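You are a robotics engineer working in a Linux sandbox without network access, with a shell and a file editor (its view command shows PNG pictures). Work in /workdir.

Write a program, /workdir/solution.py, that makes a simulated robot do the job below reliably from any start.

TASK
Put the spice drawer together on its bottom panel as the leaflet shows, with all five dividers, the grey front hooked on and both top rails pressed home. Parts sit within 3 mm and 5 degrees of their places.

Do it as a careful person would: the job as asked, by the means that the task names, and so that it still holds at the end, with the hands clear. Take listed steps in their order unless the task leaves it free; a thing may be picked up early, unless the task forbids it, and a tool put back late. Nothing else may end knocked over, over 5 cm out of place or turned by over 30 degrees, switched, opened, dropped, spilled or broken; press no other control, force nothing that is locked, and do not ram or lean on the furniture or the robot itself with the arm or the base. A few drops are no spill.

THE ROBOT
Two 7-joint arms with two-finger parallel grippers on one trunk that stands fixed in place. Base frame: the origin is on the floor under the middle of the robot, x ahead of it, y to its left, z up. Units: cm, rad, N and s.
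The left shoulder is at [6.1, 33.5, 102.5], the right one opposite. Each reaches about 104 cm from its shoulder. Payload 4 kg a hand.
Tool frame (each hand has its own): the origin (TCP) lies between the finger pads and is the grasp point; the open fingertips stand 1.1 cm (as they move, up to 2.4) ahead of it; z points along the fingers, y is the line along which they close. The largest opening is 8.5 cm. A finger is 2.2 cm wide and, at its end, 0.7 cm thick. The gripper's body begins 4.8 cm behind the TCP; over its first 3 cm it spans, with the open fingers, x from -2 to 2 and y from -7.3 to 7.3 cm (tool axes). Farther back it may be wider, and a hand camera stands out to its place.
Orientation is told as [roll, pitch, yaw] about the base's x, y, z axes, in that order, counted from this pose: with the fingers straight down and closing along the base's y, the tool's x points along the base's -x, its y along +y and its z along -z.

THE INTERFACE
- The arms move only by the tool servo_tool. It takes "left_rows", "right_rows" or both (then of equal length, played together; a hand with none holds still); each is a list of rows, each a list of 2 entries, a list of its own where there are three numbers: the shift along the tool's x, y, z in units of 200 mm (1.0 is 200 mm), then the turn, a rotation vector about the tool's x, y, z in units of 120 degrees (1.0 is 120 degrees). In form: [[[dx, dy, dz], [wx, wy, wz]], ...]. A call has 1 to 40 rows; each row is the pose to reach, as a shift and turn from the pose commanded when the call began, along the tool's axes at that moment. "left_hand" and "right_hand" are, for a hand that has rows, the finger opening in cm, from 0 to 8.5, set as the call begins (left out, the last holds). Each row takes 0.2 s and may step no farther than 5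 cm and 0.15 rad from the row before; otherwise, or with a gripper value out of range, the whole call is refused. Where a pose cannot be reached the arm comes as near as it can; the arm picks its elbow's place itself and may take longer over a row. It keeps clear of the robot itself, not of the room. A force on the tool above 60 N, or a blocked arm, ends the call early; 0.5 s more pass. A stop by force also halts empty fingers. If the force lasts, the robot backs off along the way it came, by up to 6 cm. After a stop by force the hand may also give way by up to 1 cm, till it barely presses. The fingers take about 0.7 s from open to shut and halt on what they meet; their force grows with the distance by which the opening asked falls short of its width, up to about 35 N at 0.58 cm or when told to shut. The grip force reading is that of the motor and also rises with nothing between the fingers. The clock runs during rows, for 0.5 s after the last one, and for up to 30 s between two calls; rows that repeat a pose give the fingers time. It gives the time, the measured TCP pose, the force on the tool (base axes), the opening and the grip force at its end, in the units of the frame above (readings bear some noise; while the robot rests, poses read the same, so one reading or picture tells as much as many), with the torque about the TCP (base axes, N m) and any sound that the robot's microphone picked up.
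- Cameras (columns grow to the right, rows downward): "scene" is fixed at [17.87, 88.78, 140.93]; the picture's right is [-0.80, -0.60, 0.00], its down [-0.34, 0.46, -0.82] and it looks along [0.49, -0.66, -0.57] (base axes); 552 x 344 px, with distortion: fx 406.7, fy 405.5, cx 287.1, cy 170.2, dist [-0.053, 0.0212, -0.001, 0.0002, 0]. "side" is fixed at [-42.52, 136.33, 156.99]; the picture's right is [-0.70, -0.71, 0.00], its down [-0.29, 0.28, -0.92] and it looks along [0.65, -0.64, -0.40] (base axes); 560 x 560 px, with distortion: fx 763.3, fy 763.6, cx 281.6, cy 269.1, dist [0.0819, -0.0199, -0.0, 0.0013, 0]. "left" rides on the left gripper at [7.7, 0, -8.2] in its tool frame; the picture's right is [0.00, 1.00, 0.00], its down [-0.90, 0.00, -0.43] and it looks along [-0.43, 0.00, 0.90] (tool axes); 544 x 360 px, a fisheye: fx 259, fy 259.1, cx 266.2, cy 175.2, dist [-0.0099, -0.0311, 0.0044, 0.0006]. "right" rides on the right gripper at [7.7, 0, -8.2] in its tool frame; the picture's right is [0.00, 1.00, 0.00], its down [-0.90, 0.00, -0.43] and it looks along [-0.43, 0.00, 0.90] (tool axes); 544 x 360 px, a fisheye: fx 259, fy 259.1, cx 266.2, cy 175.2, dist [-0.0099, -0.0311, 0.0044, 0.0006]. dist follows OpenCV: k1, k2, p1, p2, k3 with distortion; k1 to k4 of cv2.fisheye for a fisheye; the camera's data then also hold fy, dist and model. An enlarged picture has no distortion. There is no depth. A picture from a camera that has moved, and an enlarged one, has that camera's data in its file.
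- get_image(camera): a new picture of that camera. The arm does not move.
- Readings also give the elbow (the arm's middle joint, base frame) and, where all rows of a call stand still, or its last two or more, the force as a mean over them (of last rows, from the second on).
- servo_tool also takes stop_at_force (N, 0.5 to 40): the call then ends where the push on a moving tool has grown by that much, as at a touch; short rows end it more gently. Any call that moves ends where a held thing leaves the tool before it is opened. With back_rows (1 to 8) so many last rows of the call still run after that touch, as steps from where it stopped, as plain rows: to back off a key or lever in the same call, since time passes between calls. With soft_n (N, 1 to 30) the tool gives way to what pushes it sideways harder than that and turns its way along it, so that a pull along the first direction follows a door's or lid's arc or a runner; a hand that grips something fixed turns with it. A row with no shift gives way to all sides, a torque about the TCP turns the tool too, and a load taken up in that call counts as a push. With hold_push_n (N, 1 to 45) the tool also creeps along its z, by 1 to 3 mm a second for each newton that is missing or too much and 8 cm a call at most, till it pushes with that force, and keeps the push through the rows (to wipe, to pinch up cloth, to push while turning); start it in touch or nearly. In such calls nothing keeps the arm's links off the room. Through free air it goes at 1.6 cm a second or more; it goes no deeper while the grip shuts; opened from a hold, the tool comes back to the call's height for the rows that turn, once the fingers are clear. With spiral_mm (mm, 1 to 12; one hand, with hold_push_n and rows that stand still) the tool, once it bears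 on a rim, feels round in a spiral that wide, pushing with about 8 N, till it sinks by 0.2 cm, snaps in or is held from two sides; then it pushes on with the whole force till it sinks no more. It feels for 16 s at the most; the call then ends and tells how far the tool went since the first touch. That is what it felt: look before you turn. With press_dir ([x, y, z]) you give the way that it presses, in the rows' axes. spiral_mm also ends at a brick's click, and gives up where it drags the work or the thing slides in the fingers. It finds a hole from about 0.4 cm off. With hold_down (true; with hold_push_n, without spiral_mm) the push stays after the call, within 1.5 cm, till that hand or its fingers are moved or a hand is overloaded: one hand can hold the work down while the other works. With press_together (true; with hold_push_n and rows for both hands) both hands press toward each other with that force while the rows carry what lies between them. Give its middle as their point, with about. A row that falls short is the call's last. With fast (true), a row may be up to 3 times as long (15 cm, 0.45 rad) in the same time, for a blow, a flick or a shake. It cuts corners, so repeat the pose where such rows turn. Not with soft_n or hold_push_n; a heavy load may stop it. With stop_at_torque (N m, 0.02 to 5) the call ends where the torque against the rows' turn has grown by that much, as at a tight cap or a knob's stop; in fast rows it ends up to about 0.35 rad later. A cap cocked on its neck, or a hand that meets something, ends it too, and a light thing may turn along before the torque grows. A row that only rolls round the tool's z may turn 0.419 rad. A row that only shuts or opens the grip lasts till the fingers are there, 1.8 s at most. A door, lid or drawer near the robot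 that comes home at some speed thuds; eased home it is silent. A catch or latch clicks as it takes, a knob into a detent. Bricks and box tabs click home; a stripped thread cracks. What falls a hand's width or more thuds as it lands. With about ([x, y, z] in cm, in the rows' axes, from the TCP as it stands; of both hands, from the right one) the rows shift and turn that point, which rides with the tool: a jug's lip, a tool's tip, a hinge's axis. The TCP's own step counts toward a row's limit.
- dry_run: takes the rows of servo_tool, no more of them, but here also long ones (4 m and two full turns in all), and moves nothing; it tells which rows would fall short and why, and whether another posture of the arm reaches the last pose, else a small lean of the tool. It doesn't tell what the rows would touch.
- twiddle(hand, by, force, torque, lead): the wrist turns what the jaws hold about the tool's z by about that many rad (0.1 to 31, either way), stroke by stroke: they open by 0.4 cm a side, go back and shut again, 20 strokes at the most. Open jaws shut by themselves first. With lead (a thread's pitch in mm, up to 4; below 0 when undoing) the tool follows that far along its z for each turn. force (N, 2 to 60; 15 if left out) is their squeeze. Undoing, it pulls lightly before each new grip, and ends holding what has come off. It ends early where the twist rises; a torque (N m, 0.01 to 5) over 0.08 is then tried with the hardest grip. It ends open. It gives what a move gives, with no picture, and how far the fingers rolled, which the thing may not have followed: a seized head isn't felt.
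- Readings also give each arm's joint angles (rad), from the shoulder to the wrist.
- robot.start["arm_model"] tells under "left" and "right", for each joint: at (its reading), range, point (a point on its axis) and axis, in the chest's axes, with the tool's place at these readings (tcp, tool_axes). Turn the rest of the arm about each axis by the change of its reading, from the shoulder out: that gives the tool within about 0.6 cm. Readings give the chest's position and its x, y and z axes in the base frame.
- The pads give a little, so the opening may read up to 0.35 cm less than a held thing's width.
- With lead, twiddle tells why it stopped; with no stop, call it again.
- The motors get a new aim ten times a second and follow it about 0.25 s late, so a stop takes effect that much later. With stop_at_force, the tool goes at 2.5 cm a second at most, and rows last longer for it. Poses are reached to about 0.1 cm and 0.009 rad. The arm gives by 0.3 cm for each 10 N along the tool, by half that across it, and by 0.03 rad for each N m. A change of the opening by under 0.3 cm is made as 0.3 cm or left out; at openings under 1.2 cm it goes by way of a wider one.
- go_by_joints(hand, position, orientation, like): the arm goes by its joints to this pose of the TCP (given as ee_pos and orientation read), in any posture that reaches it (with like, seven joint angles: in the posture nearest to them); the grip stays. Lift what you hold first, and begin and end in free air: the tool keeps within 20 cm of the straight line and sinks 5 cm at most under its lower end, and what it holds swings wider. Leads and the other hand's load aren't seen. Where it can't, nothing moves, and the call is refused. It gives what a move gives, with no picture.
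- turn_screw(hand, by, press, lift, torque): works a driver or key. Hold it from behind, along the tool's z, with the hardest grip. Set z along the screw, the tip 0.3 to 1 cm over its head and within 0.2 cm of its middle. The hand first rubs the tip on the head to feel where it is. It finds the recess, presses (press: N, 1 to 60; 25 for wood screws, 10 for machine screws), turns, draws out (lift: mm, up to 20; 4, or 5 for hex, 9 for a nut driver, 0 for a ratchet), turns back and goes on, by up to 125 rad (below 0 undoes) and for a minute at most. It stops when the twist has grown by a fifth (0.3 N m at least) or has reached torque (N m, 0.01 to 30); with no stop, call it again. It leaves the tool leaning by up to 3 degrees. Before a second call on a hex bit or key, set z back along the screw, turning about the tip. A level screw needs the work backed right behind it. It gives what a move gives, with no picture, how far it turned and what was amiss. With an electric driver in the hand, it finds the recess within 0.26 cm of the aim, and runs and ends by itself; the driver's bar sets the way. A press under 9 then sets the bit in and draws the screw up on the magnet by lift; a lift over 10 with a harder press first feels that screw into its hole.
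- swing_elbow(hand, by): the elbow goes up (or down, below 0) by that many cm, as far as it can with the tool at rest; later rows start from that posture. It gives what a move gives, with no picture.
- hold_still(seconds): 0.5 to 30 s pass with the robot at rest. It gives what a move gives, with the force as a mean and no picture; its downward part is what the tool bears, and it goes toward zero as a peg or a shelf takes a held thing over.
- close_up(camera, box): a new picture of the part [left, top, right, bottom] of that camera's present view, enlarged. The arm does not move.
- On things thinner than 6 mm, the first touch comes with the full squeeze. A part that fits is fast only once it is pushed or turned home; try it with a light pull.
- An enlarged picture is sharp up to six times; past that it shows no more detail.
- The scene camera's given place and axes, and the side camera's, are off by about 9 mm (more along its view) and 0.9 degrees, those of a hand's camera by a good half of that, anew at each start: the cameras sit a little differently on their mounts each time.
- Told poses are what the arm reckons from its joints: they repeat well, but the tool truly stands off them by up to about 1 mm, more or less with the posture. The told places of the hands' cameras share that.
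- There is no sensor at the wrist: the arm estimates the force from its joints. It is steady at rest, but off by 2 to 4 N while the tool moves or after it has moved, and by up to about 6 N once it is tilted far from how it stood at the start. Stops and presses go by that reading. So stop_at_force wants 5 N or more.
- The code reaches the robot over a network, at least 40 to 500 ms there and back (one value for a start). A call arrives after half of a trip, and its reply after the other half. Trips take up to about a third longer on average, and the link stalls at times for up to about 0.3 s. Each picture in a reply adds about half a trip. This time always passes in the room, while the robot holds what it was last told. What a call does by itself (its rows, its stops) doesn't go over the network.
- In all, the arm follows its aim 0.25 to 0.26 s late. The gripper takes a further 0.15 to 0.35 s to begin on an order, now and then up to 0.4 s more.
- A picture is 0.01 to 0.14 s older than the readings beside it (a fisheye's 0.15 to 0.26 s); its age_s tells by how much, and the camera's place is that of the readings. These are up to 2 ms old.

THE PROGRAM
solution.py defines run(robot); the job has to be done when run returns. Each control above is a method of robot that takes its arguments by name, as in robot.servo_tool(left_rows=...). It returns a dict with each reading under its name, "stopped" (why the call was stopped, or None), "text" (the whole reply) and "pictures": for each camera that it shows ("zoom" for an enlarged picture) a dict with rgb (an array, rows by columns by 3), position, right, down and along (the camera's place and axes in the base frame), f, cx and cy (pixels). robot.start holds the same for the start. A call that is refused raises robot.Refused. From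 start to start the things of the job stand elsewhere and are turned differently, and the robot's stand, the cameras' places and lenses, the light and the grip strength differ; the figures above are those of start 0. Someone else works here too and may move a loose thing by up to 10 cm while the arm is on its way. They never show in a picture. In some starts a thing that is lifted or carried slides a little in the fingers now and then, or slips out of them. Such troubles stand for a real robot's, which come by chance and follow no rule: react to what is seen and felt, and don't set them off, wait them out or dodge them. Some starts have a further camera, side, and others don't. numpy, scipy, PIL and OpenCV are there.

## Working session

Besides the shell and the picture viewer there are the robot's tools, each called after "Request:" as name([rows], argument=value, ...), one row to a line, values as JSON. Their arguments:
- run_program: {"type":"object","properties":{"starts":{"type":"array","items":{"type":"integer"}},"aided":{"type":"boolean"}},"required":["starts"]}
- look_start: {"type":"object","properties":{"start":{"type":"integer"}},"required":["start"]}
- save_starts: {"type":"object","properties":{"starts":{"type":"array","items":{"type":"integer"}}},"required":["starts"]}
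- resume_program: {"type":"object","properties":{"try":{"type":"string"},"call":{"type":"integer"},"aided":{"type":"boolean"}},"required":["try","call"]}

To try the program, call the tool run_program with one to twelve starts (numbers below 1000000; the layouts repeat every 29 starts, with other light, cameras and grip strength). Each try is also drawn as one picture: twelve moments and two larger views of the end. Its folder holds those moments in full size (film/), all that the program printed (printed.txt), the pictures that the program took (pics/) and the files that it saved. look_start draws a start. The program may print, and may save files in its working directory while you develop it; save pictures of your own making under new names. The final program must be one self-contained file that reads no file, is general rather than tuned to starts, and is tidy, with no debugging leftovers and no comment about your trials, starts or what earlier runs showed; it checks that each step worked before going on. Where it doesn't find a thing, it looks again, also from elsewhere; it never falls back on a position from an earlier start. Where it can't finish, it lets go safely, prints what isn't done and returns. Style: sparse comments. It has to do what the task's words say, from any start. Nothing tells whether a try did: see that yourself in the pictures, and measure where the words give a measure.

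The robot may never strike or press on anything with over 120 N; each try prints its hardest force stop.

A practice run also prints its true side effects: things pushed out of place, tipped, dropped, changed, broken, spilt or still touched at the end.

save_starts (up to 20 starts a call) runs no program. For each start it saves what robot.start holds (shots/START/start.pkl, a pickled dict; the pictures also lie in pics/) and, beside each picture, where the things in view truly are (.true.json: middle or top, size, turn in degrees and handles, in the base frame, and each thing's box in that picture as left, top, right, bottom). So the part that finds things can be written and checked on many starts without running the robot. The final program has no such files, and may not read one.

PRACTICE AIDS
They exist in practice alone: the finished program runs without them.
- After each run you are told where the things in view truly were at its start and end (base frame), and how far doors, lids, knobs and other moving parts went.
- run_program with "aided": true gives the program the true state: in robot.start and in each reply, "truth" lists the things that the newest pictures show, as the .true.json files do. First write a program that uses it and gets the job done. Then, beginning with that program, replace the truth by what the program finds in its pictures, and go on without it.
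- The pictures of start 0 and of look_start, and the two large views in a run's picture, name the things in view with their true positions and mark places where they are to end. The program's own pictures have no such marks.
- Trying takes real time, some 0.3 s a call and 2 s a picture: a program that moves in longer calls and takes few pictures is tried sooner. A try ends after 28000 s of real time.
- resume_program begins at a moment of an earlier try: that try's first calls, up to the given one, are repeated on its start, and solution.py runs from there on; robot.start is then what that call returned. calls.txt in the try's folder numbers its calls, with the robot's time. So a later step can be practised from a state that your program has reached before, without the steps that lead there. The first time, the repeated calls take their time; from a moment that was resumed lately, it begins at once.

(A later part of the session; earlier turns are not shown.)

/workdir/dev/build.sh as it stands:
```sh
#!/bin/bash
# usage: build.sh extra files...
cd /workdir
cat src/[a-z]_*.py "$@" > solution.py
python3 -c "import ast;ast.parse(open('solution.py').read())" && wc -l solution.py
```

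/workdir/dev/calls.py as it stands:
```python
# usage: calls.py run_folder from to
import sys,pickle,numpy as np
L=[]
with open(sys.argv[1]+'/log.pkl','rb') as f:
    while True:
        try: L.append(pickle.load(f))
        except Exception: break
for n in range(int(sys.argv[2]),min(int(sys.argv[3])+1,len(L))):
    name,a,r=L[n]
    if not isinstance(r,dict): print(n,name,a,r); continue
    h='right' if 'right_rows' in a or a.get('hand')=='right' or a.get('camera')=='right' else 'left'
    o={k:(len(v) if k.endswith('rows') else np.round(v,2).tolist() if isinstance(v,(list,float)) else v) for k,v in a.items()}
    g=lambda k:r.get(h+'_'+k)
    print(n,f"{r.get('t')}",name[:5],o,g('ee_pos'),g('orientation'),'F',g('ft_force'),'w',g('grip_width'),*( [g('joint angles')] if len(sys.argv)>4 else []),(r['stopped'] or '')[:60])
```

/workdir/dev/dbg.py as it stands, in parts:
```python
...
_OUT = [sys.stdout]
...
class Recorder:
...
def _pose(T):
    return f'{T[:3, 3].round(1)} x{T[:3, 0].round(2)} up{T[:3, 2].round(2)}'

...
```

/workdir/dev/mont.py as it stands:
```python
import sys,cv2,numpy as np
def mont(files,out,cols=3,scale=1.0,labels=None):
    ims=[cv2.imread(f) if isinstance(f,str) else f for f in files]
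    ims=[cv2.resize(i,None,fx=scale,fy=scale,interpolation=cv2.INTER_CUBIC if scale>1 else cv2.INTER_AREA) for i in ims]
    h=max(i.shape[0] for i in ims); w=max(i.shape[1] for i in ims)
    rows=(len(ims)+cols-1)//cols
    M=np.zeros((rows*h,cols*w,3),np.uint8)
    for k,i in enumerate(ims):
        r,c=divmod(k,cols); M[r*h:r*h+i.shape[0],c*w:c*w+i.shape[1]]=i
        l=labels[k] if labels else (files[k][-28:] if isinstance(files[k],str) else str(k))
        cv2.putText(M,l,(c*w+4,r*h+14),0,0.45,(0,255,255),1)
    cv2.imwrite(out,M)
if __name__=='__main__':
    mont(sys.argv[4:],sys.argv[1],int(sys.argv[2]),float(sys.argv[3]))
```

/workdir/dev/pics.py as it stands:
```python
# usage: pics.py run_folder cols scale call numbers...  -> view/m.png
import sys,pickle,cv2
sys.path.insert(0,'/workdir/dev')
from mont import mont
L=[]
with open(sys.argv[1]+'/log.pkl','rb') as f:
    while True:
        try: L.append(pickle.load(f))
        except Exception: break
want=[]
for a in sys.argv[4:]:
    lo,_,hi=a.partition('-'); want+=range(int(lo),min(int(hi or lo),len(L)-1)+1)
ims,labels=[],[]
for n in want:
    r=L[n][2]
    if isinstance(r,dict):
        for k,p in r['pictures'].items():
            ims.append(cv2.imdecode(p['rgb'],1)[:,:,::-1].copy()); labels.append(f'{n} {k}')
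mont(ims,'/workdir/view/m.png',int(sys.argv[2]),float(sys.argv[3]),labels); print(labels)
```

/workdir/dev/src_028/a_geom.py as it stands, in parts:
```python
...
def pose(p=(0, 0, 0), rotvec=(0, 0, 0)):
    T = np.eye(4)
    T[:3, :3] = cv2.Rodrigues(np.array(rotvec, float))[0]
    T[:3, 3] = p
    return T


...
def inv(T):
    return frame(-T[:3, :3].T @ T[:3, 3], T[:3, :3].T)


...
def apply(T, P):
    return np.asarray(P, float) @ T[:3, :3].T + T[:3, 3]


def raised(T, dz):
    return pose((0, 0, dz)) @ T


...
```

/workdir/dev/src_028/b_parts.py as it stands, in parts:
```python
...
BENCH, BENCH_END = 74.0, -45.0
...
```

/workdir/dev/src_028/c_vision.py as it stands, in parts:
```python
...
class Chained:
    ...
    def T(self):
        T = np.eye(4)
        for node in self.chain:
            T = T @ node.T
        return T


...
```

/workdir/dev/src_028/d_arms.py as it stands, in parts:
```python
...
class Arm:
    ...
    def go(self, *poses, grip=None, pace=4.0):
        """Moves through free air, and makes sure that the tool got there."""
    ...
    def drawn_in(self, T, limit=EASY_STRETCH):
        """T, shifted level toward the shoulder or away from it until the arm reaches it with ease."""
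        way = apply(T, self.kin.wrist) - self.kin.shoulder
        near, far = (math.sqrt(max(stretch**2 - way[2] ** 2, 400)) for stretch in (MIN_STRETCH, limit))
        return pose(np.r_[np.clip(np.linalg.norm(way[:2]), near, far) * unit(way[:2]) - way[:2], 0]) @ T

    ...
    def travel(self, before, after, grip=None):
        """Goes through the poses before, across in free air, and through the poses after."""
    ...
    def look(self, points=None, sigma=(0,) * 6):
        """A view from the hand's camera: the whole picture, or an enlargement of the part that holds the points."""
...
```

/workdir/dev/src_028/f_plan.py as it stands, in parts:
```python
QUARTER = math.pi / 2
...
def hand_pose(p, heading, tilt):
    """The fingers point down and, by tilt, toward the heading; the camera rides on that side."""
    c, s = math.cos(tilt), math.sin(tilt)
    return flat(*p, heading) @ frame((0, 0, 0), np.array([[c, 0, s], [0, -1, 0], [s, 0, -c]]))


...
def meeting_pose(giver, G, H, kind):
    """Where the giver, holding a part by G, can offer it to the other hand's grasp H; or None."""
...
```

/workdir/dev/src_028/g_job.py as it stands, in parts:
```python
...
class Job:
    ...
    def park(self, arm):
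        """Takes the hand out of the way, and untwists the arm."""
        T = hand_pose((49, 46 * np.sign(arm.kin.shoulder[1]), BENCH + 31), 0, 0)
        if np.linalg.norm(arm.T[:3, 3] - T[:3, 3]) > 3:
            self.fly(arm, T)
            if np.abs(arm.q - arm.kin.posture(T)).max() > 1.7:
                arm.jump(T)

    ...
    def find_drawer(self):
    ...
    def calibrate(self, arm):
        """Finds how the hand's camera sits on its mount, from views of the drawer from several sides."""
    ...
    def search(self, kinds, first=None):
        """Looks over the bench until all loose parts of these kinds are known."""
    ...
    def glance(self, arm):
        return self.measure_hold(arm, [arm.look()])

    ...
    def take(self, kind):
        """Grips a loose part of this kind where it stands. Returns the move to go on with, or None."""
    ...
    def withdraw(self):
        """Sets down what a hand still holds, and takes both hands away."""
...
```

View /workdir/view/m.png

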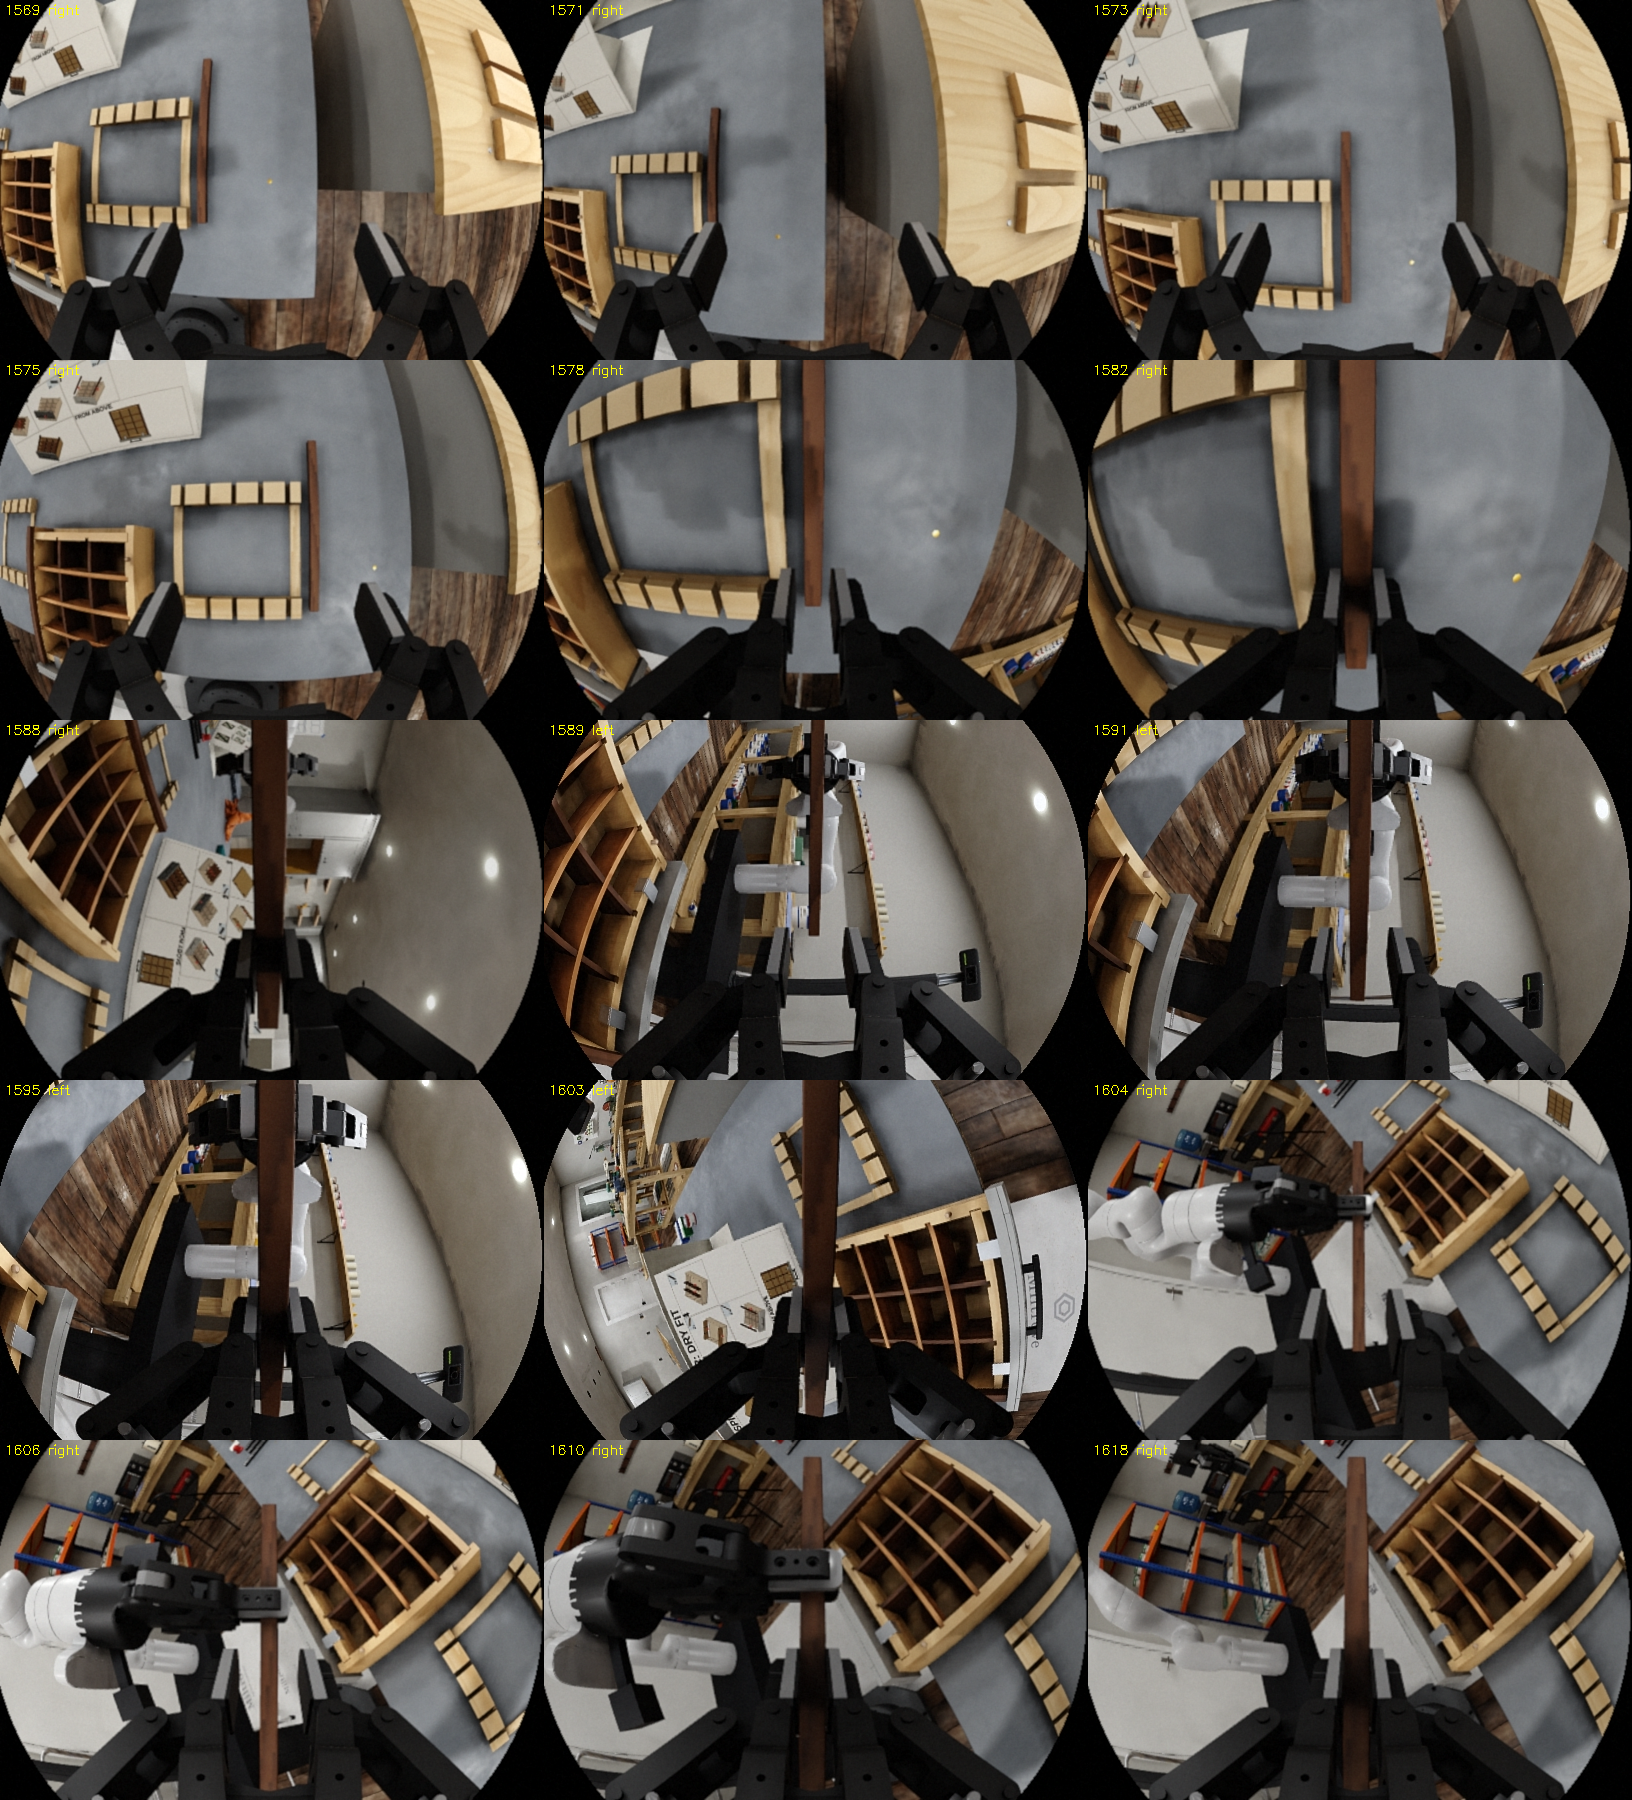

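```bash
cd /workdir && python3 dev/calls.py runs/028_start142 239 265 j | cut -c1-260; cat dev/xp.py; python3 dev/calls.py runs/028_start145 109 140 j | cut -c1-240
```

```text
239 440.5 servo {'left_rows': 5} [55.19, 29.18, 81.44] [0.021, -0.27, -1.726] F [-2.2, 0.2, -2.7] w 5.56 [0.541, 1.028, 1.173, 1.665, -1.175, 1.41, -0.476] 
240 445.4 servo {'left_rows': 21} [55.99, 10.18, 99.12] [0.789, 0.002, 2.623] F [-2.0, 0.3, -2.1] w 5.56 [0.328, 0.88, 0.616, 1.077, -1.056, 1.862, 0.733] 
241 451.1 servo {'right_rows': 25, 'right_hand': 2.8} [55.0, -4.77, 112.32] [0.784, -0.002, -0.524] F [-1.3, 0.1, -0.6] w 2.75 [0.145, 0.223, -0.115, 1.649, -0.726, 0.812, 2.758] 
242 451.9 servo {'right_rows': 1, 'right_hand': 2.8} [54.84, -4.66, 112.26] [0.782, 0.0, -0.523] F [-1.8, -0.1, -0.3] w 2.75 [0.148, 0.222, -0.117, 1.653, -0.726, 0.808, 2.756] 
243 452.7 servo {'right_rows': 1, 'right_hand': 2.8} [54.85, -4.79, 112.39] [0.783, -0.002, -0.524] F [-2.1, 0.3, -0.7] w 2.75 [0.145, 0.22, -0.115, 1.651, -0.726, 0.812, 2.756] 
244 None get_i {'camera': 'left'} None None F None w None None 
245 None get_i {'camera': 'right'} None None F None w None None 
246 454.4 servo {'right_rows': 3, 'right_hand': 2.8} [58.26, 1.56, 105.44] [0.77, -0.002, -0.523] F [-0.3, 0.5, -0.3] w 2.75 [0.253, 0.401, -0.157, 1.625, -0.719, 0.604, 2.735] 
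247 None get_i {'camera': 'right'} None None F None w None None 
248 455.4 servo {'right_rows': 1} [59.3, 3.33, 103.29] [0.771, -0.002, -0.525] F [-2.4, 1.2, 0.0] w 2.75 [0.274, 0.461, -0.175, 1.609, -0.726, 0.546, 2.742] 
249 457.4 servo {'right_rows': 7, 'stop_at_force': 8} [60.35, 5.06, 101.09] [0.77, -0.002, -0.525] F [-0.7, -0.4, 0.0] w 2.75 [0.312, 0.518, -0.161, 1.588, -0.756, 0.503, 2.765] 
250 459.6 servo {'right_rows': 5, 'right_hand': 0.0} [60.36, 5.09, 101.12] [0.779, -0.004, -0.525] F [-1.2, -0.5, -0.1] w 1.2 [0.302, 0.518, -0.173, 1.595, -0.768, 0.492, 2.78] 
251 None get_i {'camera': 'right'} None None F None w None None 
252 460.9 servo {'left_rows': 2} [55.96, 10.14, 99.14] [0.791, 0.002, 2.615] F [-3.4, 0.1, -1.5] w 5.56 [0.311, 0.874, 0.571, 1.068, -1.028, 1.85, 0.723] 
253 462.9 servo {'left_rows': 5, 'left_hand': 6.96} [55.96, 10.14, 99.15] [0.791, 0.002, 2.615] F [-2.4, 0.7, -0.1] w 6.95 [0.311, 0.874, 0.571, 1.068, -1.028, 1.85, 0.723] 
254 464.1 servo {'left_rows': 3} [58.08, 13.82, 103.34] [0.789, 0.002, 2.613] F [-2.0, -0.7, 0.0] w 6.95 [0.161, 0.878, 0.424, 0.866, -0.955, 1.943, 0.607] 
255 469.3 servo {'left_rows': 3} [61.54, 20.22, 110.52] [0.785, 0.029, 2.648] F [-1.7, -1.7, 0.0] w 6.95 [-0.253, 1.115, -1.299, 0.36, 0.311, 2.051, 0.04] 
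256 470.2 servo {'left_rows': 3} [61.54, 20.2, 110.51] [0.785, 0.029, 2.648] F [-1.7, -1.8, 0.0] w 6.95 [-0.253, 1.115, -1.297, 0.36, 0.309, 2.051, 0.04] 
257 471.5 servo {'left_rows': 3} [55.39, 19.57, 115.54] [0.782, 0.031, 2.649] F [-1.9, 0.3, -0.3] w 6.95 [-0.422, 0.972, -1.36, 0.691, 0.19, 1.918, -0.082] 
258 475.8 go_by {'hand': 'left', 'position': [49.0, 46.0, 110.0], 'orientation': [0.0, 0.0, 3.14], 'like': [-0.3, 0.33, -0.0, 1.29, -0.0, 1.53, 0.3]} [48.98, 46.02, 110.04] [0.0, 0.0, 3.14] F [1.3, -2.7, -0.6] w 6.95 [-0.298, 0.326, -0.002, 1.288, 0.0, 1.527, 
259 477.0 servo {'left_rows': 3} [49.0, 45.95, 104.94] [0.0, -0.002, 3.14] F [-0.4, -1.3, -0.1] w 6.95 [-0.298, 0.344, -0.003, 1.428, 0.002, 1.372, 0.297] 
260 485.0 servo {'right_rows': 40, 'stop_at_force': 6} [60.34, 5.2, 84.26] [0.775, -0.002, -0.525] F [-0.8, 1.7, -0.6] w 1.2 [0.017, 0.909, -0.654, 1.735, -0.422, -0.01, 2.747] stopped in row 37 (right hand): the force on the tool change
261 486.1 servo {'right_rows': 2} [60.35, 5.08, 84.25] [0.775, 0.0, -0.524] F [-1.0, 1.2, -0.3] w 1.2 [0.012, 0.911, -0.658, 1.735, -0.419, -0.009, 2.749] 
262 488.1 servo {'right_rows': 5, 'right_hand': 2.6} [60.36, 5.08, 84.26] [0.768, -0.005, -0.524] F [-1.2, 1.5, -0.5] w 2.6 [0.024, 0.902, -0.642, 1.733, -0.424, -0.002, 2.744] 
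263 489.1 servo {'right_rows': 2} [60.29, 5.1, 87.7] [0.766, -0.003, -0.525] F [-1.5, 0.3, -0.2] w 2.6 [0.045, 0.817, -0.606, 1.719, -0.435, 0.08, 2.695] 
264 495.5 servo {'right_rows': 29} [48.97, -45.99, 105.2] [0.005, -0.004, 3.14] F [-0.3, 0.5, -0.8] w 2.6 [0.463, 0.555, 1.283, 1.449, -0.525, 1.524, 0.796] 
265 496.4 servo {'right_rows': 1} [48.97, -45.99, 105.06] [0.005, -0.004, 3.14] F [-0.4, 0.3, -0.3] w 2.6 [0.463, 0.557, 1.281, 1.454, -0.525, 1.518, 0.798] 

class Live(BaseException):
    pass

def resumed(robot, folder, n):
    """Replays the log with the present sources up to call n, and gives the job as it stands then."""
    _OUT[0] = open('/dev/null', 'w')
    R = Recorder(None, f'/workdir/runs/{folder}/log.pkl', n, record=False)
    job = Job(R)
    try: job.assemble()
    except EndOfLog as e: print('replay:', e)
    R.robot, R.n, R.past, R.Refused = robot, n, [], robot.Refused
    R.file = open('log.pkl', 'wb')
    _OUT[0] = sys.stdout
    return job, R

def save(name, view):
    cv2.imwrite(name + '.png', view.rgb[:, :, ::-1].astype(np.uint8))
109 211.4 servo {'right_rows': 5} [57.62, -4.5, 80.66] [-0.848, 0.016, 3.131] F [-2.4, 0.7, -2.4] w 1.31 [-0.164, 1.002, -0.445, 1.606, -0.829, 0.663, 0.614] 
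110 218.4 servo {'right_rows': 32} [60.54, 5.18, 100.8] [0.784, -0.003, -0.522] F [-1.8, -0.3, -1.9] w 1.31 [-0.112, 0.691, -0.887, 1.578, 0.302, 0.386, 1.927] 
111 219.5 servo {'left_rows': 2, 'left_hand': 7.2} [49.12, 45.96, 110.1] [0.0, 0.002, 3.142] F [0.6, 0.0, -0.7] w 7.23 [0.333, 0.429, 1.018, 1.307, -0.363, 1.593, 0.632] 
112 220.3 servo {'left_rows': 1, 'left_hand': 7.2} [48.97, 46.02, 109.91] [0.0, 0.0, 3.142] F [0.9, 1.0, -1.8] w 7.23 [0.333, 0.429, 1.018, 1.316, -0.361, 1.59, 0.634] 
113 231.1 go_by {'hand': 'left', 'position': [54.36, 19.28, 115.47], 'orientation': [-0.79, 0.0, -0.52]} [54.37, 19.33, 115.52] [-0.785, -0.003, -0.527] F [-0.4, 0.0, -0.9] w 7.23 [-0.175, 0.754, -0.248, 0.703, -0.578, 2.037, -2.831] 
114 233.2 servo {'left_rows': 3} [60.72, 19.93, 110.85] [-0.785, -0.005, -0.506] F [1.4, 0.0, 0.8] w 7.23 [-0.236, 1.07, -1.044, 0.368, 0.086, 2.061, -3.063] 
115 234.5 servo {'left_rows': 1} [61.6, 20.07, 110.43] [-0.787, -0.024, -0.492] F [-0.9, -0.6, 1.3] w 7.23 [-0.239, 1.089, -1.087, 0.353, 0.127, 2.049, -3.06] 
116 235.3 servo {'left_rows': 1} [61.6, 20.08, 110.43] [-0.787, -0.026, -0.49] F [-0.4, -0.3, 1.6] w 7.23 [-0.243, 1.086, -1.087, 0.361, 0.126, 2.042, -3.06] 
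117 236.3 servo {'left_rows': 2} [61.6, 20.08, 110.43] [-0.787, -0.024, -0.49] F [-0.4, -0.3, 1.6] w 7.23 [-0.243, 1.086, -1.087, 0.361, 0.126, 2.042, -3.06] 
118 237.9 servo {'left_rows': 5, 'left_hand': 7.0} [61.6, 20.08, 110.43] [-0.787, -0.024, -0.49] F [-0.4, -0.3, 1.6] w 6.91 [-0.243, 1.086, -1.087, 0.361, 0.126, 2.042, -3.06] 
119 238.7 servo {'left_rows': 4} [61.85, 20.68, 110.91] [-0.787, -0.045, -0.489] F [1.7, 1.7, 0.4] w 6.91 [-0.251, 1.093, -1.15, 0.342, 0.178, 2.051, -3.056] 
120 239.7 servo {'left_rows': 3} [61.92, 20.93, 111.28] [-0.787, -0.049, -0.485] F [-0.6, 0.5, 1.6] w 6.91 [-0.241, 1.075, -1.021, 0.321, 0.068, 2.065, -3.028] 
121 241.0 servo {'left_rows': 3} [55.42, 20.2, 116.19] [-0.784, -0.052, -0.482] F [1.0, 0.0, 0.6] w 6.91 [-0.401, 0.855, -0.976, 0.702, -0.115, 1.909, -3.058] 
122 251.4 go_by {'hand': 'left', 'position': [49.0, 46.0, 110.0], 'orientation': [0.0, 0.0, 3.14], 'like': [-0.3, 0.33, -0.0, 1.29, 0.0, 1.53, 0.3]} [48.97, 45.98, 109.99] [0.005, 0.0, -3.14] F [0.3, 1.2, 0.2] w 6.91 [-0.309, 0.328, -0.012,
123 252.6 servo {'left_rows': 3} [49.06, 46.08, 105.01] [-0.007, 0.0, -3.14] F [-1.8, 0.3, -0.9] w 6.91 [-0.302, 0.342, -0.012, 1.426, 0.01, 1.372, 0.288] 
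124 254.0 servo {'right_rows': 4} [60.53, 5.19, 100.85] [0.782, -0.003, -0.522] F [-1.5, -1.0, -2.7] w 1.31 [-0.11, 0.689, -0.887, 1.576, 0.302, 0.389, 1.927] 
125 255.6 servo {'left_rows': 2, 'left_hand': 7.2} [48.98, 46.04, 109.97] [-0.007, 0.0, -3.14] F [0.2, -0.1, -0.8] w 7.23 [-0.3, 0.326, -0.009, 1.29, 0.009, 1.524, 0.29] 
126 258.5 go_by {'hand': 'left', 'position': [54.37, 19.28, 115.47], 'orientation': [0.79, 0.0, 2.62]} [54.34, 19.26, 115.51] [0.787, 0.0, 2.621] F [0.2, 0.4, 1.5] w 7.23 [-0.335, 0.838, -0.826, 0.695, -0.208, 1.958, 0.113] 
127 260.1 servo {'left_rows': 3} [59.64, 19.67, 111.74] [0.785, 0.0, 2.62] F [0.5, 0.4, 2.2] w 7.23 [-0.239, 1.033, -0.962, 0.407, 0.002, 2.059, 0.089] 
128 261.1 servo {'left_rows': 2} [59.63, 19.69, 111.77] [0.785, 0.0, 2.621] F [0.5, 0.4, 2.2] w 7.23 [-0.239, 1.031, -0.962, 0.408, 0.0, 2.059, 0.089] 
129 262.7 servo {'left_rows': 5, 'left_hand': 7.0} [59.63, 19.69, 111.77] [0.785, 0.0, 2.621] F [0.6, 0.4, 2.2] w 6.91 [-0.239, 1.031, -0.962, 0.408, 0.0, 2.059, 0.089] 
130 263.5 servo {'left_rows': 4} [59.57, 19.93, 112.0] [0.78, 0.012, 2.622] F [1.0, 1.3, 2.9] w 6.91 [-0.251, 1.023, -0.963, 0.424, 0.0, 2.047, 0.099] 
131 264.4 servo {'left_rows': 3} [59.91, 20.79, 112.66] [0.783, 0.019, 2.647] F [1.2, 1.2, -0.5] w 6.91 [-0.265, 1.019, -0.965, 0.408, -0.009, 2.053, 0.091] 
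132 265.6 servo {'left_rows': 3} [53.8, 20.2, 117.58] [0.782, 0.021, 2.649] F [0.1, -0.3, 0.9] w 6.91 [-0.4, 0.831, -0.977, 0.698, -0.131, 1.951, 0.049] 
133 266.4 servo {'left_rows': 1} [53.82, 20.07, 117.75] [0.785, 0.019, 2.648] F [-1.0, -0.7, 0.8] w 6.91 [-0.393, 0.834, -0.977, 0.686, -0.133, 1.96, 0.044] 
134 269.7 go_by {'hand': 'left', 'position': [49.0, 46.0, 110.0], 'orientation': [0.0, 0.0, 3.14], 'like': [-0.3, 0.33, -0.0, 1.29, 0.0, 1.53, 0.3]} [48.97, 46.03, 110.01] [0.002, 0.0, -3.138] F [-0.9, 0.4, 0.3] w 6.91 [-0.293, 0.326, 0.007
135 270.9 servo {'left_rows': 3} [49.05, 46.0, 105.01] [0.0, 0.0, 3.137] F [-0.9, 1.0, 0.4] w 6.91 [-0.295, 0.342, 0.003, 1.426, -0.002, 1.374, 0.302] 
136 278.3 servo {'right_rows': 34} [50.52, -2.02, 99.13] [-1.37, 0.002, -2.925] F [-2.1, -0.2, -2.1] w 1.31 [-0.325, 0.958, -0.599, 1.611, -0.981, 1.171, 0.759] 
137 279.7 servo {'right_rows': 4} [49.59, -2.71, 98.95] [-1.566, -0.003, -3.141] F [-2.2, 1.0, -1.2] w 1.31 [-0.475, 1.066, -0.712, 1.878, -1.264, 1.026, 1.133] 
138 283.7 servo {'left_rows': 17, 'left_hand': 2.9} [55.94, 18.9, 98.95] [1.571, -0.002, 3.138] F [-0.3, 0.6, 0.1] w 2.91 [-0.572, 1.059, -0.426, 1.545, -1.07, 1.48, 0.902] 
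139 None get_i {'camera': 'right'} None None F None w None None 
140 None get_i {'camera': 'left'} None None F None w None None 
```

```bash
cd /workdir && cat src/c_vision.py
```

```text
class Node:
    """A rigid transform, and how far it may lie from its first value (per axis; 0 fixes the axis)."""

    def __init__(self, T, sigma=(0,) * 6):
        self.T = np.array(T)
        self.loosen(sigma)

    def loosen(self, sigma):
        self.prior, self.sigma = self.T.copy(), np.array(sigma, float)


class Chained:
    chain = ()

    @property
    def T(self):
        T = np.eye(4)
        for node in self.chain:
            T = T @ node.T
        return T


class Body(Chained):
    def __init__(self, shape, chain, kind=None):
        self.shape, self.chain, self.kind = shape, list(chain), kind
        self.home, self.first_hold, self.seat = None, None, None


def camera_pose(picture):
    axes = np.array([picture["right"], picture["down"], picture["along"]]).T
    return frame(picture["position"], Rotation.from_matrix(axes).as_matrix())


class View(Chained):
    def __init__(self, picture, chain, screens=()):
        self.picture, self.chain, self.screens = picture, list(chain), list(screens)
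        self.rgb = np.asarray(picture["rgb"], np.float32)
        self.size = np.array(self.rgb.shape[1::-1])

    def pixels(self, P):
        """Pixels of points given in the camera's own axes."""
        p = self.picture
        k = p.get("dist")
        if p.get("model") == "fisheye":
            r = np.hypot(P[..., 0], P[..., 1]) + 1e-9
            a = np.minimum(np.arctan2(r, P[..., 2]), 1.5)
            xy = P[..., :2] * (a * (1 + k[0] * a**2 + k[1] * a**4 + k[2] * a**6 + k[3] * a**8) / r)[..., None]
        else:
            xy = P[..., :2] / np.maximum(P[..., 2:], 1e-3)
            if k is not None:
                r2 = np.minimum((xy**2).sum(-1, keepdims=True), 1.5)
                xy = xy * (1 + k[0] * r2 + k[1] * r2**2)
        return xy * [p["f"], p.get("fy", p["f"])] + [p["cx"], p["cy"]]

    def project(self, P):
        return self.pixels(apply(inv(self.T), P))

    def sees(self, P, bodies=(), border=3):
        T = self.T
        local = apply(inv(T), P)
        uv = self.pixels(local)
        ok = (uv > border).all(1) & (uv < self.size - 1 - border).all(1) & (unit(local)[:, 2] > 0.5)
        for body in list(bodies) + self.screens:
            back = inv(body.T)
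            ok[ok] = ~body.shape.hits(apply(back, T[:3, 3]), apply(back, P[ok]))
        return ok

    def sample(self, image, uv):
        uv = uv.astype(np.float32)
        return cv2.remap(image, uv[..., 0], uv[..., 1], cv2.INTER_LINEAR, borderMode=cv2.BORDER_REPLICATE)


class Edges:
    """The visible edge points of a body in a view, with the picture's contrast across each of them."""
    HALF = 24

    def __init__(self, view, body, scene, reach):
        self.view, self.body = view, body
        shape, T, C = body.shape, body.T, view.T
        P, normals = apply(T, shape.points), shape.normals @ T[:3, :3].T
        facing = np.einsum("ijk,ik->ij", normals, unit(C[:3, 3] - P))
        ok = facing.max(1) > 0.12
        ok[ok] = view.sees(P[ok] + 0.03 * normals[ok].sum(1), scene)
        D = shape.along @ T[:3, :3].T
        tangent = view.project(P + D / 2) - view.project(P - D / 2)
        scale = view.picture["f"] / np.linalg.norm(P - C[:3, 3], axis=1)
        length = np.linalg.norm(tangent, axis=1)
        ok &= length > 0.2 * scale * np.linalg.norm(D, axis=1)
        self.index = np.flatnonzero(ok)
        self.n = len(self.index)
        if not self.n:
            return
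        self.local, self.scale, self.facing, tangent = shape.points[ok], scale[ok], facing[ok], tangent[ok]
        self.uv = view.project(P[ok])
        self.normal = unit(tangent[:, ::-1] * [-1, 1])
        self.pitch = max(0.5, reach * np.median(self.scale) / self.HALF)
        offsets = np.arange(-self.HALF - 1, self.HALF + 2) * self.pitch
        line = self.uv[:, None] + offsets[:, None] * self.normal[:, None]
        image = cv2.GaussianBlur(view.rgb, (0, 0), max(0.7, 0.7 * self.pitch))
        profile = sum(view.sample(image, line + t * tangent[:, None]) for t in np.linspace(-0.4, 0.4, 5)) / 5
        slope = (profile[:, 2:] - profile[:, :-2]) * max(1, 1 / self.pitch)
        grey = slope.mean(-1, keepdims=True)
        c = np.sqrt(grey[..., 0] ** 2 + 3 * ((slope - grey) ** 2).sum(-1))
        contrast = c[:, 1:-1] / (profile[:, 2:-2].mean(-1) + 25)
        peak = (c[:, 1:-1] >= c[:, :-2]) & (c[:, 1:-1] > c[:, 2:]) & (contrast > 0.025)
        bend = np.minimum(c[:, :-2] - 2 * c[:, 1:-1] + c[:, 2:], -1e-6)
        self.peak_at = offsets[2:-2] + self.pitch * np.clip(0.5 * (c[:, :-2] - c[:, 2:]) / bend, -0.5, 0.5)
        self.peak = np.where(peak, contrast / (contrast + 0.12), 0)

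    def shift(self):
        """How far each point has moved across its edge since the contrast was read (px)."""
        return ((self.view.project(apply(self.body.T, self.local)) - self.uv) * self.normal).sum(1)

    def jacobians(self):
        view = self.view
        P = apply(self.body.T, self.local)
        uv = view.project(P)
        pull = np.stack([((view.project(P + 0.01 * e) - uv) * self.normal).sum(1) / 0.01 for e in np.eye(3)], 1)
        found = {}
        for chain, sign in ((self.body.chain, 1), (view.chain, -1)):
            T = np.eye(4)
            for node in chain:
                T = T @ node.T
                if node.sigma.any():
                    g = sign * pull @ T[:3, :3]
                    found[node] = found.get(node, 0) + np.c_[g, np.cross(apply(inv(T), P), g)]
        return found

    def match(self, width):
        """Distance to the likeliest contrast peak (px) and its weight, for a tolerance in cm."""
        miss = self.peak_at - self.shift()[:, None]
        tolerance = np.maximum(width * self.scale, 0.8)[:, None]
        like = self.peak * np.exp(-0.5 * (miss / tolerance) ** 2)
        best = like.argmax(1)[:, None]
        return np.take_along_axis(miss, best, 1)[:, 0], np.take_along_axis(like, best, 1)[:, 0]

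    def likeness(self):
        """How surely each point lies on an edge of the picture, from 0 to 1."""
        return np.minimum(self.match(0.05)[1] / 0.4, 1)


def read_edges(views, bodies, scene, reach):
    scene = list(dict.fromkeys(list(bodies) + list(scene)))
    found = (Edges(v, b, scene, reach) for v in views for b in bodies)
    return [e for e in found if e.n]


def fit(views, bodies, scene=(), widths=(0.2, 0.1, 0.05, 0.035)):
    """Moves all loose nodes until the bodies' edges lie on the pictures' edges. Returns the nodes' covariances."""
    covariance = {}
    for width in widths:
        edges = read_edges(views, bodies, scene, 3.5 * width)
        nodes = list(dict.fromkeys(n for x in list(views) + list(bodies) for n in x.chain if n.sigma.any()))
        if not nodes:
            break
        slot = {node: slice(6 * i, 6 * i + 6) for i, node in enumerate(nodes)}
        stiffness = np.concatenate([np.maximum(n.sigma, 1e-6) ** -2.0 for n in nodes])
        rows = []
        for e in edges:
            J = np.zeros((e.n, 6 * len(nodes)))
            for node, block in e.jacobians().items():
                J[:, slot[node]] = block
            rows.append(J)
        for _ in range(5):
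            H = np.diag(stiffness)
            g = -stiffness * np.concatenate([twist(inv(n.prior) @ n.T) for n in nodes])
            for e, J in zip(edges, rows):
                miss, weight = e.match(width)
                weight = weight / (1.0 + (0.04 * e.scale) ** 2)
                H += J.T @ (J * weight[:, None])
                g += J.T @ (weight * miss)
            step = np.linalg.solve(H, g)
            for node in nodes:
                node.T = node.T @ pose(step[slot[node]][:3], step[slot[node]][3:])
        full = np.linalg.inv(H)
        covariance = {node: full[slot[node], slot[node]] for node in nodes}
    return covariance


def support(views, bodies, scene=()):
    """The share of the bodies' visible edges that lie on contrast peaks; each axis of a body counts alike."""
    edges = read_edges(views, bodies, scene, 0.25)
    if sum(e.n for e in edges) < 12:
        return 0.0
    like = np.concatenate([e.likeness() for e in edges])
    axis = np.concatenate([e.body.shape.along[e.index].argmax(1) for e in edges])
    counts = np.bincount(axis, minlength=3)
    weights = np.minimum(counts, 8) * [1, 1, 0.5]
    return float(np.bincount(axis, like, 3) / np.maximum(counts, 1) @ weights / weights.sum())
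```

```bash
cd /workdir && cat dev/sub.py && cat > dev/x8.py <<'EOF'

def run(robot):
    _OUT[0] = open('trace.txt', 'w')
    R = Recorder(robot)
    job = Job(R)
    job.find_drawer(); job.calibrate(job.arms[0]); job.centre = job.base.T[:2, 3]
    job.search(("rail",)); job.calibrate(job.arms[1])
    move = None
    while move is None:
        move = job.take("rail")
    arm, part = move.arm, move.part
    arm.go(raised(arm.aim, 2.5), pace=0.8)
    job.glance(arm)
    held = inv(arm.hold)
    for quarter in range(4):
        roll = pose((0, 0, 0.635), (quarter * QUARTER, 0, 0))
        for heading in (0, math.pi):
            H = roll @ hand_pose((-7.7 * math.cos(heading), 0, 10), heading, 0.3)
            P = meeting_pose(arm, held, H, "rail")
            if P is not None: break
        print(quarter, P is not None)
        if P is None: continue
        job.park(arm.other)
        arm.travel([arm.drawn_in(raised(arm.aim, max(BENCH + 22 - arm.aim[2, 3], 0)), 72)], [P @ held])
        arm.other.travel([], [P @ H], grip=8.5)
        arm.look()
        arm.other.look()
        arm.other.look(apply(arm.T @ arm.hold, [(x, y, z) for x in (-12, 12) for y in (-1, 1) for z in (-1, 2)]))
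        print(quarter, _pose(P), R.n)
    job.withdraw()
EOF
dev/build.sh dev/dbg.py dev/x8.py
```

```text
def sub(f,a,b):
    f='/workdir/src/'+f
    s=open(f).read(); assert s.count(a)==1,(f,a,s.count(a)); open(f,'w').write(s.replace(a,b))
def cut(f,a,b,new):
    f='/workdir/src/'+f
    s=open(f).read(); i=s.index(a); j=s.index(b,i) if b else len(s); open(f,'w').write(s[:i]+new+s[j:])
1977 solution.py
```

Request:
run_program(starts=[142], aided=true)

```text
start 142: the program crashed; ended at 90 s after 37 calls; force stops 0; side effects: none; picture: runs/029_start142/film.png
truly, at the start (base frame, cm): drawer bottom middle [57.9, 29.8, 75.2], turned -98.0 degrees; drawer side middle [54.7, 61.0, 78.0], turned -98.0 degrees; drawer end middle [54.1, 56.7, 77.6], turned 82.0 degrees; dark divider middle [56.6, 7.6, 77.3], turned -98.0 degrees; drawer side middle [53.5, 52.4, 78.0], turned 82.0 degrees; drawer end middle [53.0, 48.0, 77.6], turned -98.0 degrees; dark divider middle [55.5, 0.3, 77.3], turned -98.0 degrees; light divider middle [57.1, 11.3, 77.3], turned -98.0 degrees; light divider middle [56.1, 4.0, 77.3], turned -98.0 degrees; light divider middle [55.0, -3.4, 77.3], turned -98.0 degrees; grey shaker front middle [66.1, 78.4, 78.4], turned 112.0 degrees; walnut top rail middle [67.4, -10.1, 74.6], turned -91.0 degrees; walnut top rail middle [59.1, -16.4, 74.6], turned 76.0 degrees; divider rack middle [56.1, 4.0, 75.1], turned -98.0 degrees; board rack middle [53.8, 54.5, 75.1], turned -98.0 degrees; drawer leaflet middle [86.2, 25.9, 87.3], turned -82.0 degrees
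truly, at the end (base frame, cm): drawer bottom middle [57.9, 29.8, 75.2], turned -98.0 degrees; drawer side middle [54.7, 61.0, 78.0], turned -98.0 degrees; drawer end middle [54.1, 56.7, 77.6], turned 82.0 degrees; dark divider middle [56.6, 7.6, 77.3], turned -98.0 degrees; drawer side middle [53.5, 52.4, 78.0], turned 82.0 degrees; drawer end middle [53.0, 48.0, 77.6], turned -98.0 degrees; dark divider middle [55.5, 0.3, 77.3], turned -98.0 degrees; light divider middle [57.1, 11.3, 77.3], turned -98.0 degrees; light divider middle [56.1, 4.0, 77.3], turned -98.0 degrees; light divider middle [55.0, -3.4, 77.3], turned -98.0 degrees; grey shaker front middle [66.1, 78.4, 78.4], turned 112.0 degrees; walnut top rail middle [67.4, -11.5, 74.6], turned 89.0 degrees; walnut top rail middle [59.1, -16.4, 74.6], turned 76.0 degrees; divider rack middle [56.1, 4.0, 75.1], turned -98.0 degrees; maple clamping caul middle [60.2, -53.3, 90.4], turned 89.0 degrees; maple clamping caul middle [67.1, -53.7, 90.4], turned 89.0 degrees
Traceback (most recent call last):
  File "solution.py", line 1959, in run
    arm.go(raised(arm.aim, 2.5), pace=0.8)
    ~~~~~~^^^^^^^^^^^^^^^^^^^^^^^^^^^^^^^^
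  File "solution.py", line 546, in go
    why = self.move(*poses, grip=grip, pace=pace)
  File "solution.py", line 541, in move
    return self.play(densify(self.aim, poses, pace), grip, **options)
           ~~~~~~~~~^^^^^^^^^^^^^^^^^^^^^^^^^^^^^^^^^^^^^^^^^^^^^^^^^
  File "solution.py", line 531, in play
    reply = self.note(self.robot.servo_tool(**call, **options))
  File "solution.py", line 520, in note
    raise Slipped(f"the {part.kind} slipped out of the {self.hand} hand")
<run_path>.Slipped: the rail slipped out of the left hand
```

Request:
run_program(starts=[147,148], aided=true)

```text
start 147: the program ran to its end; ended at 163 s after 64 calls; force stops 0; side effects: none; picture: runs/030_start147/film.png
truly, at the start (base frame, cm): drawer bottom middle [65.0, 9.3, 75.2], turned -84.0 degrees; drawer side middle [64.4, 41.5, 78.0], turned -94.0 degrees; drawer end middle [64.2, 37.2, 77.6], turned 86.0 degrees; dark divider middle [57.8, -11.9, 77.3], turned -93.0 degrees; drawer side middle [63.9, 32.8, 78.0], turned 86.0 degrees; drawer end middle [63.6, 28.5, 77.6], turned -94.0 degrees; dark divider middle [57.5, -19.3, 77.3], turned -93.0 degrees; light divider middle [58.0, -8.2, 77.3], turned -93.0 degrees; light divider middle [57.6, -15.6, 77.3], turned -93.0 degrees; light divider middle [57.3, -23.0, 77.3], turned -93.0 degrees; grey shaker front middle [65.1, 50.8, 78.4], turned -82.0 degrees; walnut top rail middle [66.2, -28.3, 74.6], turned -88.0 degrees; walnut top rail middle [67.2, -34.4, 74.6], turned 93.0 degrees; divider rack middle [57.6, -15.6, 75.1], turned -93.0 degrees; board rack middle [64.0, 35.0, 75.1], turned -94.0 degrees; maple clamping caul middle [65.2, -73.3, 90.4], turned 89.0 degrees
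truly, at the end (base frame, cm): drawer bottom middle [65.0, 9.3, 75.2], turned -84.0 degrees; drawer side middle [64.4, 41.5, 78.0], turned -94.0 degrees; drawer end middle [64.2, 37.2, 77.6], turned 86.0 degrees; dark divider middle [57.8, -11.7, 77.3], turned -93.0 degrees; drawer side middle [63.9, 32.8, 78.0], turned 86.0 degrees; drawer end middle [63.6, 28.5, 77.6], turned -94.0 degrees; dark divider middle [57.5, -19.1, 77.3], turned -93.0 degrees; light divider middle [57.9, -8.2, 77.3], turned -93.0 degrees; light divider middle [57.6, -15.4, 77.3], turned -93.0 degrees; light divider middle [57.3, -22.6, 77.3], turned -93.0 degrees; grey shaker front middle [65.1, 50.8, 78.4], turned -82.0 degrees; walnut top rail middle [55.9, 5.8, 75.8], turned 5.0 degrees; walnut top rail middle [67.2, -34.4, 74.6], turned 93.0 degrees; maple clamping caul middle [65.2, -73.3, 90.4], turned 89.0 degrees; board rack middle [64.0, 35.0, 75.1], turned -94.0 degrees; maple clamping caul middle [72.1, -73.7, 90.4], turned 89.0 degrees
0 True
0 [56.2 -0.  98.4] x[0. 1. 0.] up[-0.38  0.    0.92] 39
1 True
1 [56.5  0.3 98.8] x[-0.5   0.87  0.  ] up[-0.8  -0.46  0.38] 45
2 True
2 [56.  10.6 99. ] x[1. 0. 0.] up[ 0. -1.  0.] 52
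3 True
3 [56.   0.4 98.6] x[1. 0. 0.] up[ 0.   -0.71  0.71] 58

start 148: the program ran to its end; ended at 165 s after 64 calls; force stops 0; side effects: none; picture: runs/030_start148/film.png
truly, at the start (base frame, cm): drawer bottom middle [66.7, 29.0, 75.2], turned 176.0 degrees; drawer side middle [71.2, 59.5, 78.0], turned -87.0 degrees; drawer end middle [71.4, 55.1, 77.6], turned 93.0 degrees; dark divider middle [71.8, 4.2, 77.3], turned -94.0 degrees; drawer side middle [71.6, 50.8, 78.0], turned 93.0 degrees; drawer end middle [71.8, 46.4, 77.6], turned -87.0 degrees; dark divider middle [71.2, -3.2, 77.3], turned -94.0 degrees; light divider middle [72.1, 7.9, 77.3], turned -94.0 degrees; light divider middle [71.5, 0.5, 77.3], turned -94.0 degrees; light divider middle [70.9, -6.9, 77.3], turned -94.0 degrees; grey shaker front middle [82.2, 74.0, 78.4], turned -73.0 degrees; walnut top rail middle [77.6, -14.4, 74.6], turned -94.0 degrees; walnut top rail middle [73.5, -19.9, 74.6], turned -85.0 degrees
truly, at the end (base frame, cm): drawer bottom middle [66.7, 29.0, 75.2], turned 176.0 degrees; drawer side middle [71.2, 59.5, 78.0], turned -87.0 degrees; drawer end middle [71.4, 55.1, 77.6], turned 93.0 degrees; dark divider middle [71.9, 4.4, 77.3], turned -95.0 degrees; drawer side middle [71.6, 50.8, 78.0], turned 93.0 degrees; drawer end middle [71.8, 46.4, 77.6], turned -87.0 degrees; dark divider middle [71.2, -3.0, 77.3], turned -95.0 degrees; light divider middle [72.2, 8.1, 77.3], turned -95.0 degrees; light divider middle [71.5, 0.9, 77.3], turned -95.0 degrees; light divider middle [70.9, -6.7, 77.3], turned -95.0 degrees; grey shaker front middle [82.2, 74.0, 78.4], turned -73.0 degrees; walnut top rail middle [77.6, -14.4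, 74.6], turned -94.0 degrees; walnut top rail middle [56.2, 0.8, 75.9], turned -94.0 degrees; maple clamping caul middle [70.2, -58.3, 90.4], turned 89.0 degrees; maple clamping caul middle [77.1, -58.7, 90.4], turned 89.0 degrees; board rack middle [71.5, 53.0, 75.1], turned -87.0 degrees
0 True
0 [56.2 -0.  98.4] x[0. 1. 0.] up[-0.38  0.    0.92] 37
1 True
1 [56.5  0.3 98.8] x[-0.5   0.87  0.  ] up[-0.8  -0.46  0.38] 43
2 True
2 [56.  10.6 99. ] x[1. 0. 0.] up[ 0. -1.  0.] 50
3 True
3 [56.   0.4 98.6] x[1. 0. 0.] up[ 0.   -0.71  0.71] 56
```

```bash
cd /workdir && python3 dev/pics.py runs/030_start147 3 1.0 37-39 43-45 50-52 56-58
```

```text
['37 right', '38 left', '39 zoom', '43 right', '44 left', '45 zoom', '50 right', '51 left', '52 zoom', '56 right', '57 left', '58 zoom']
```

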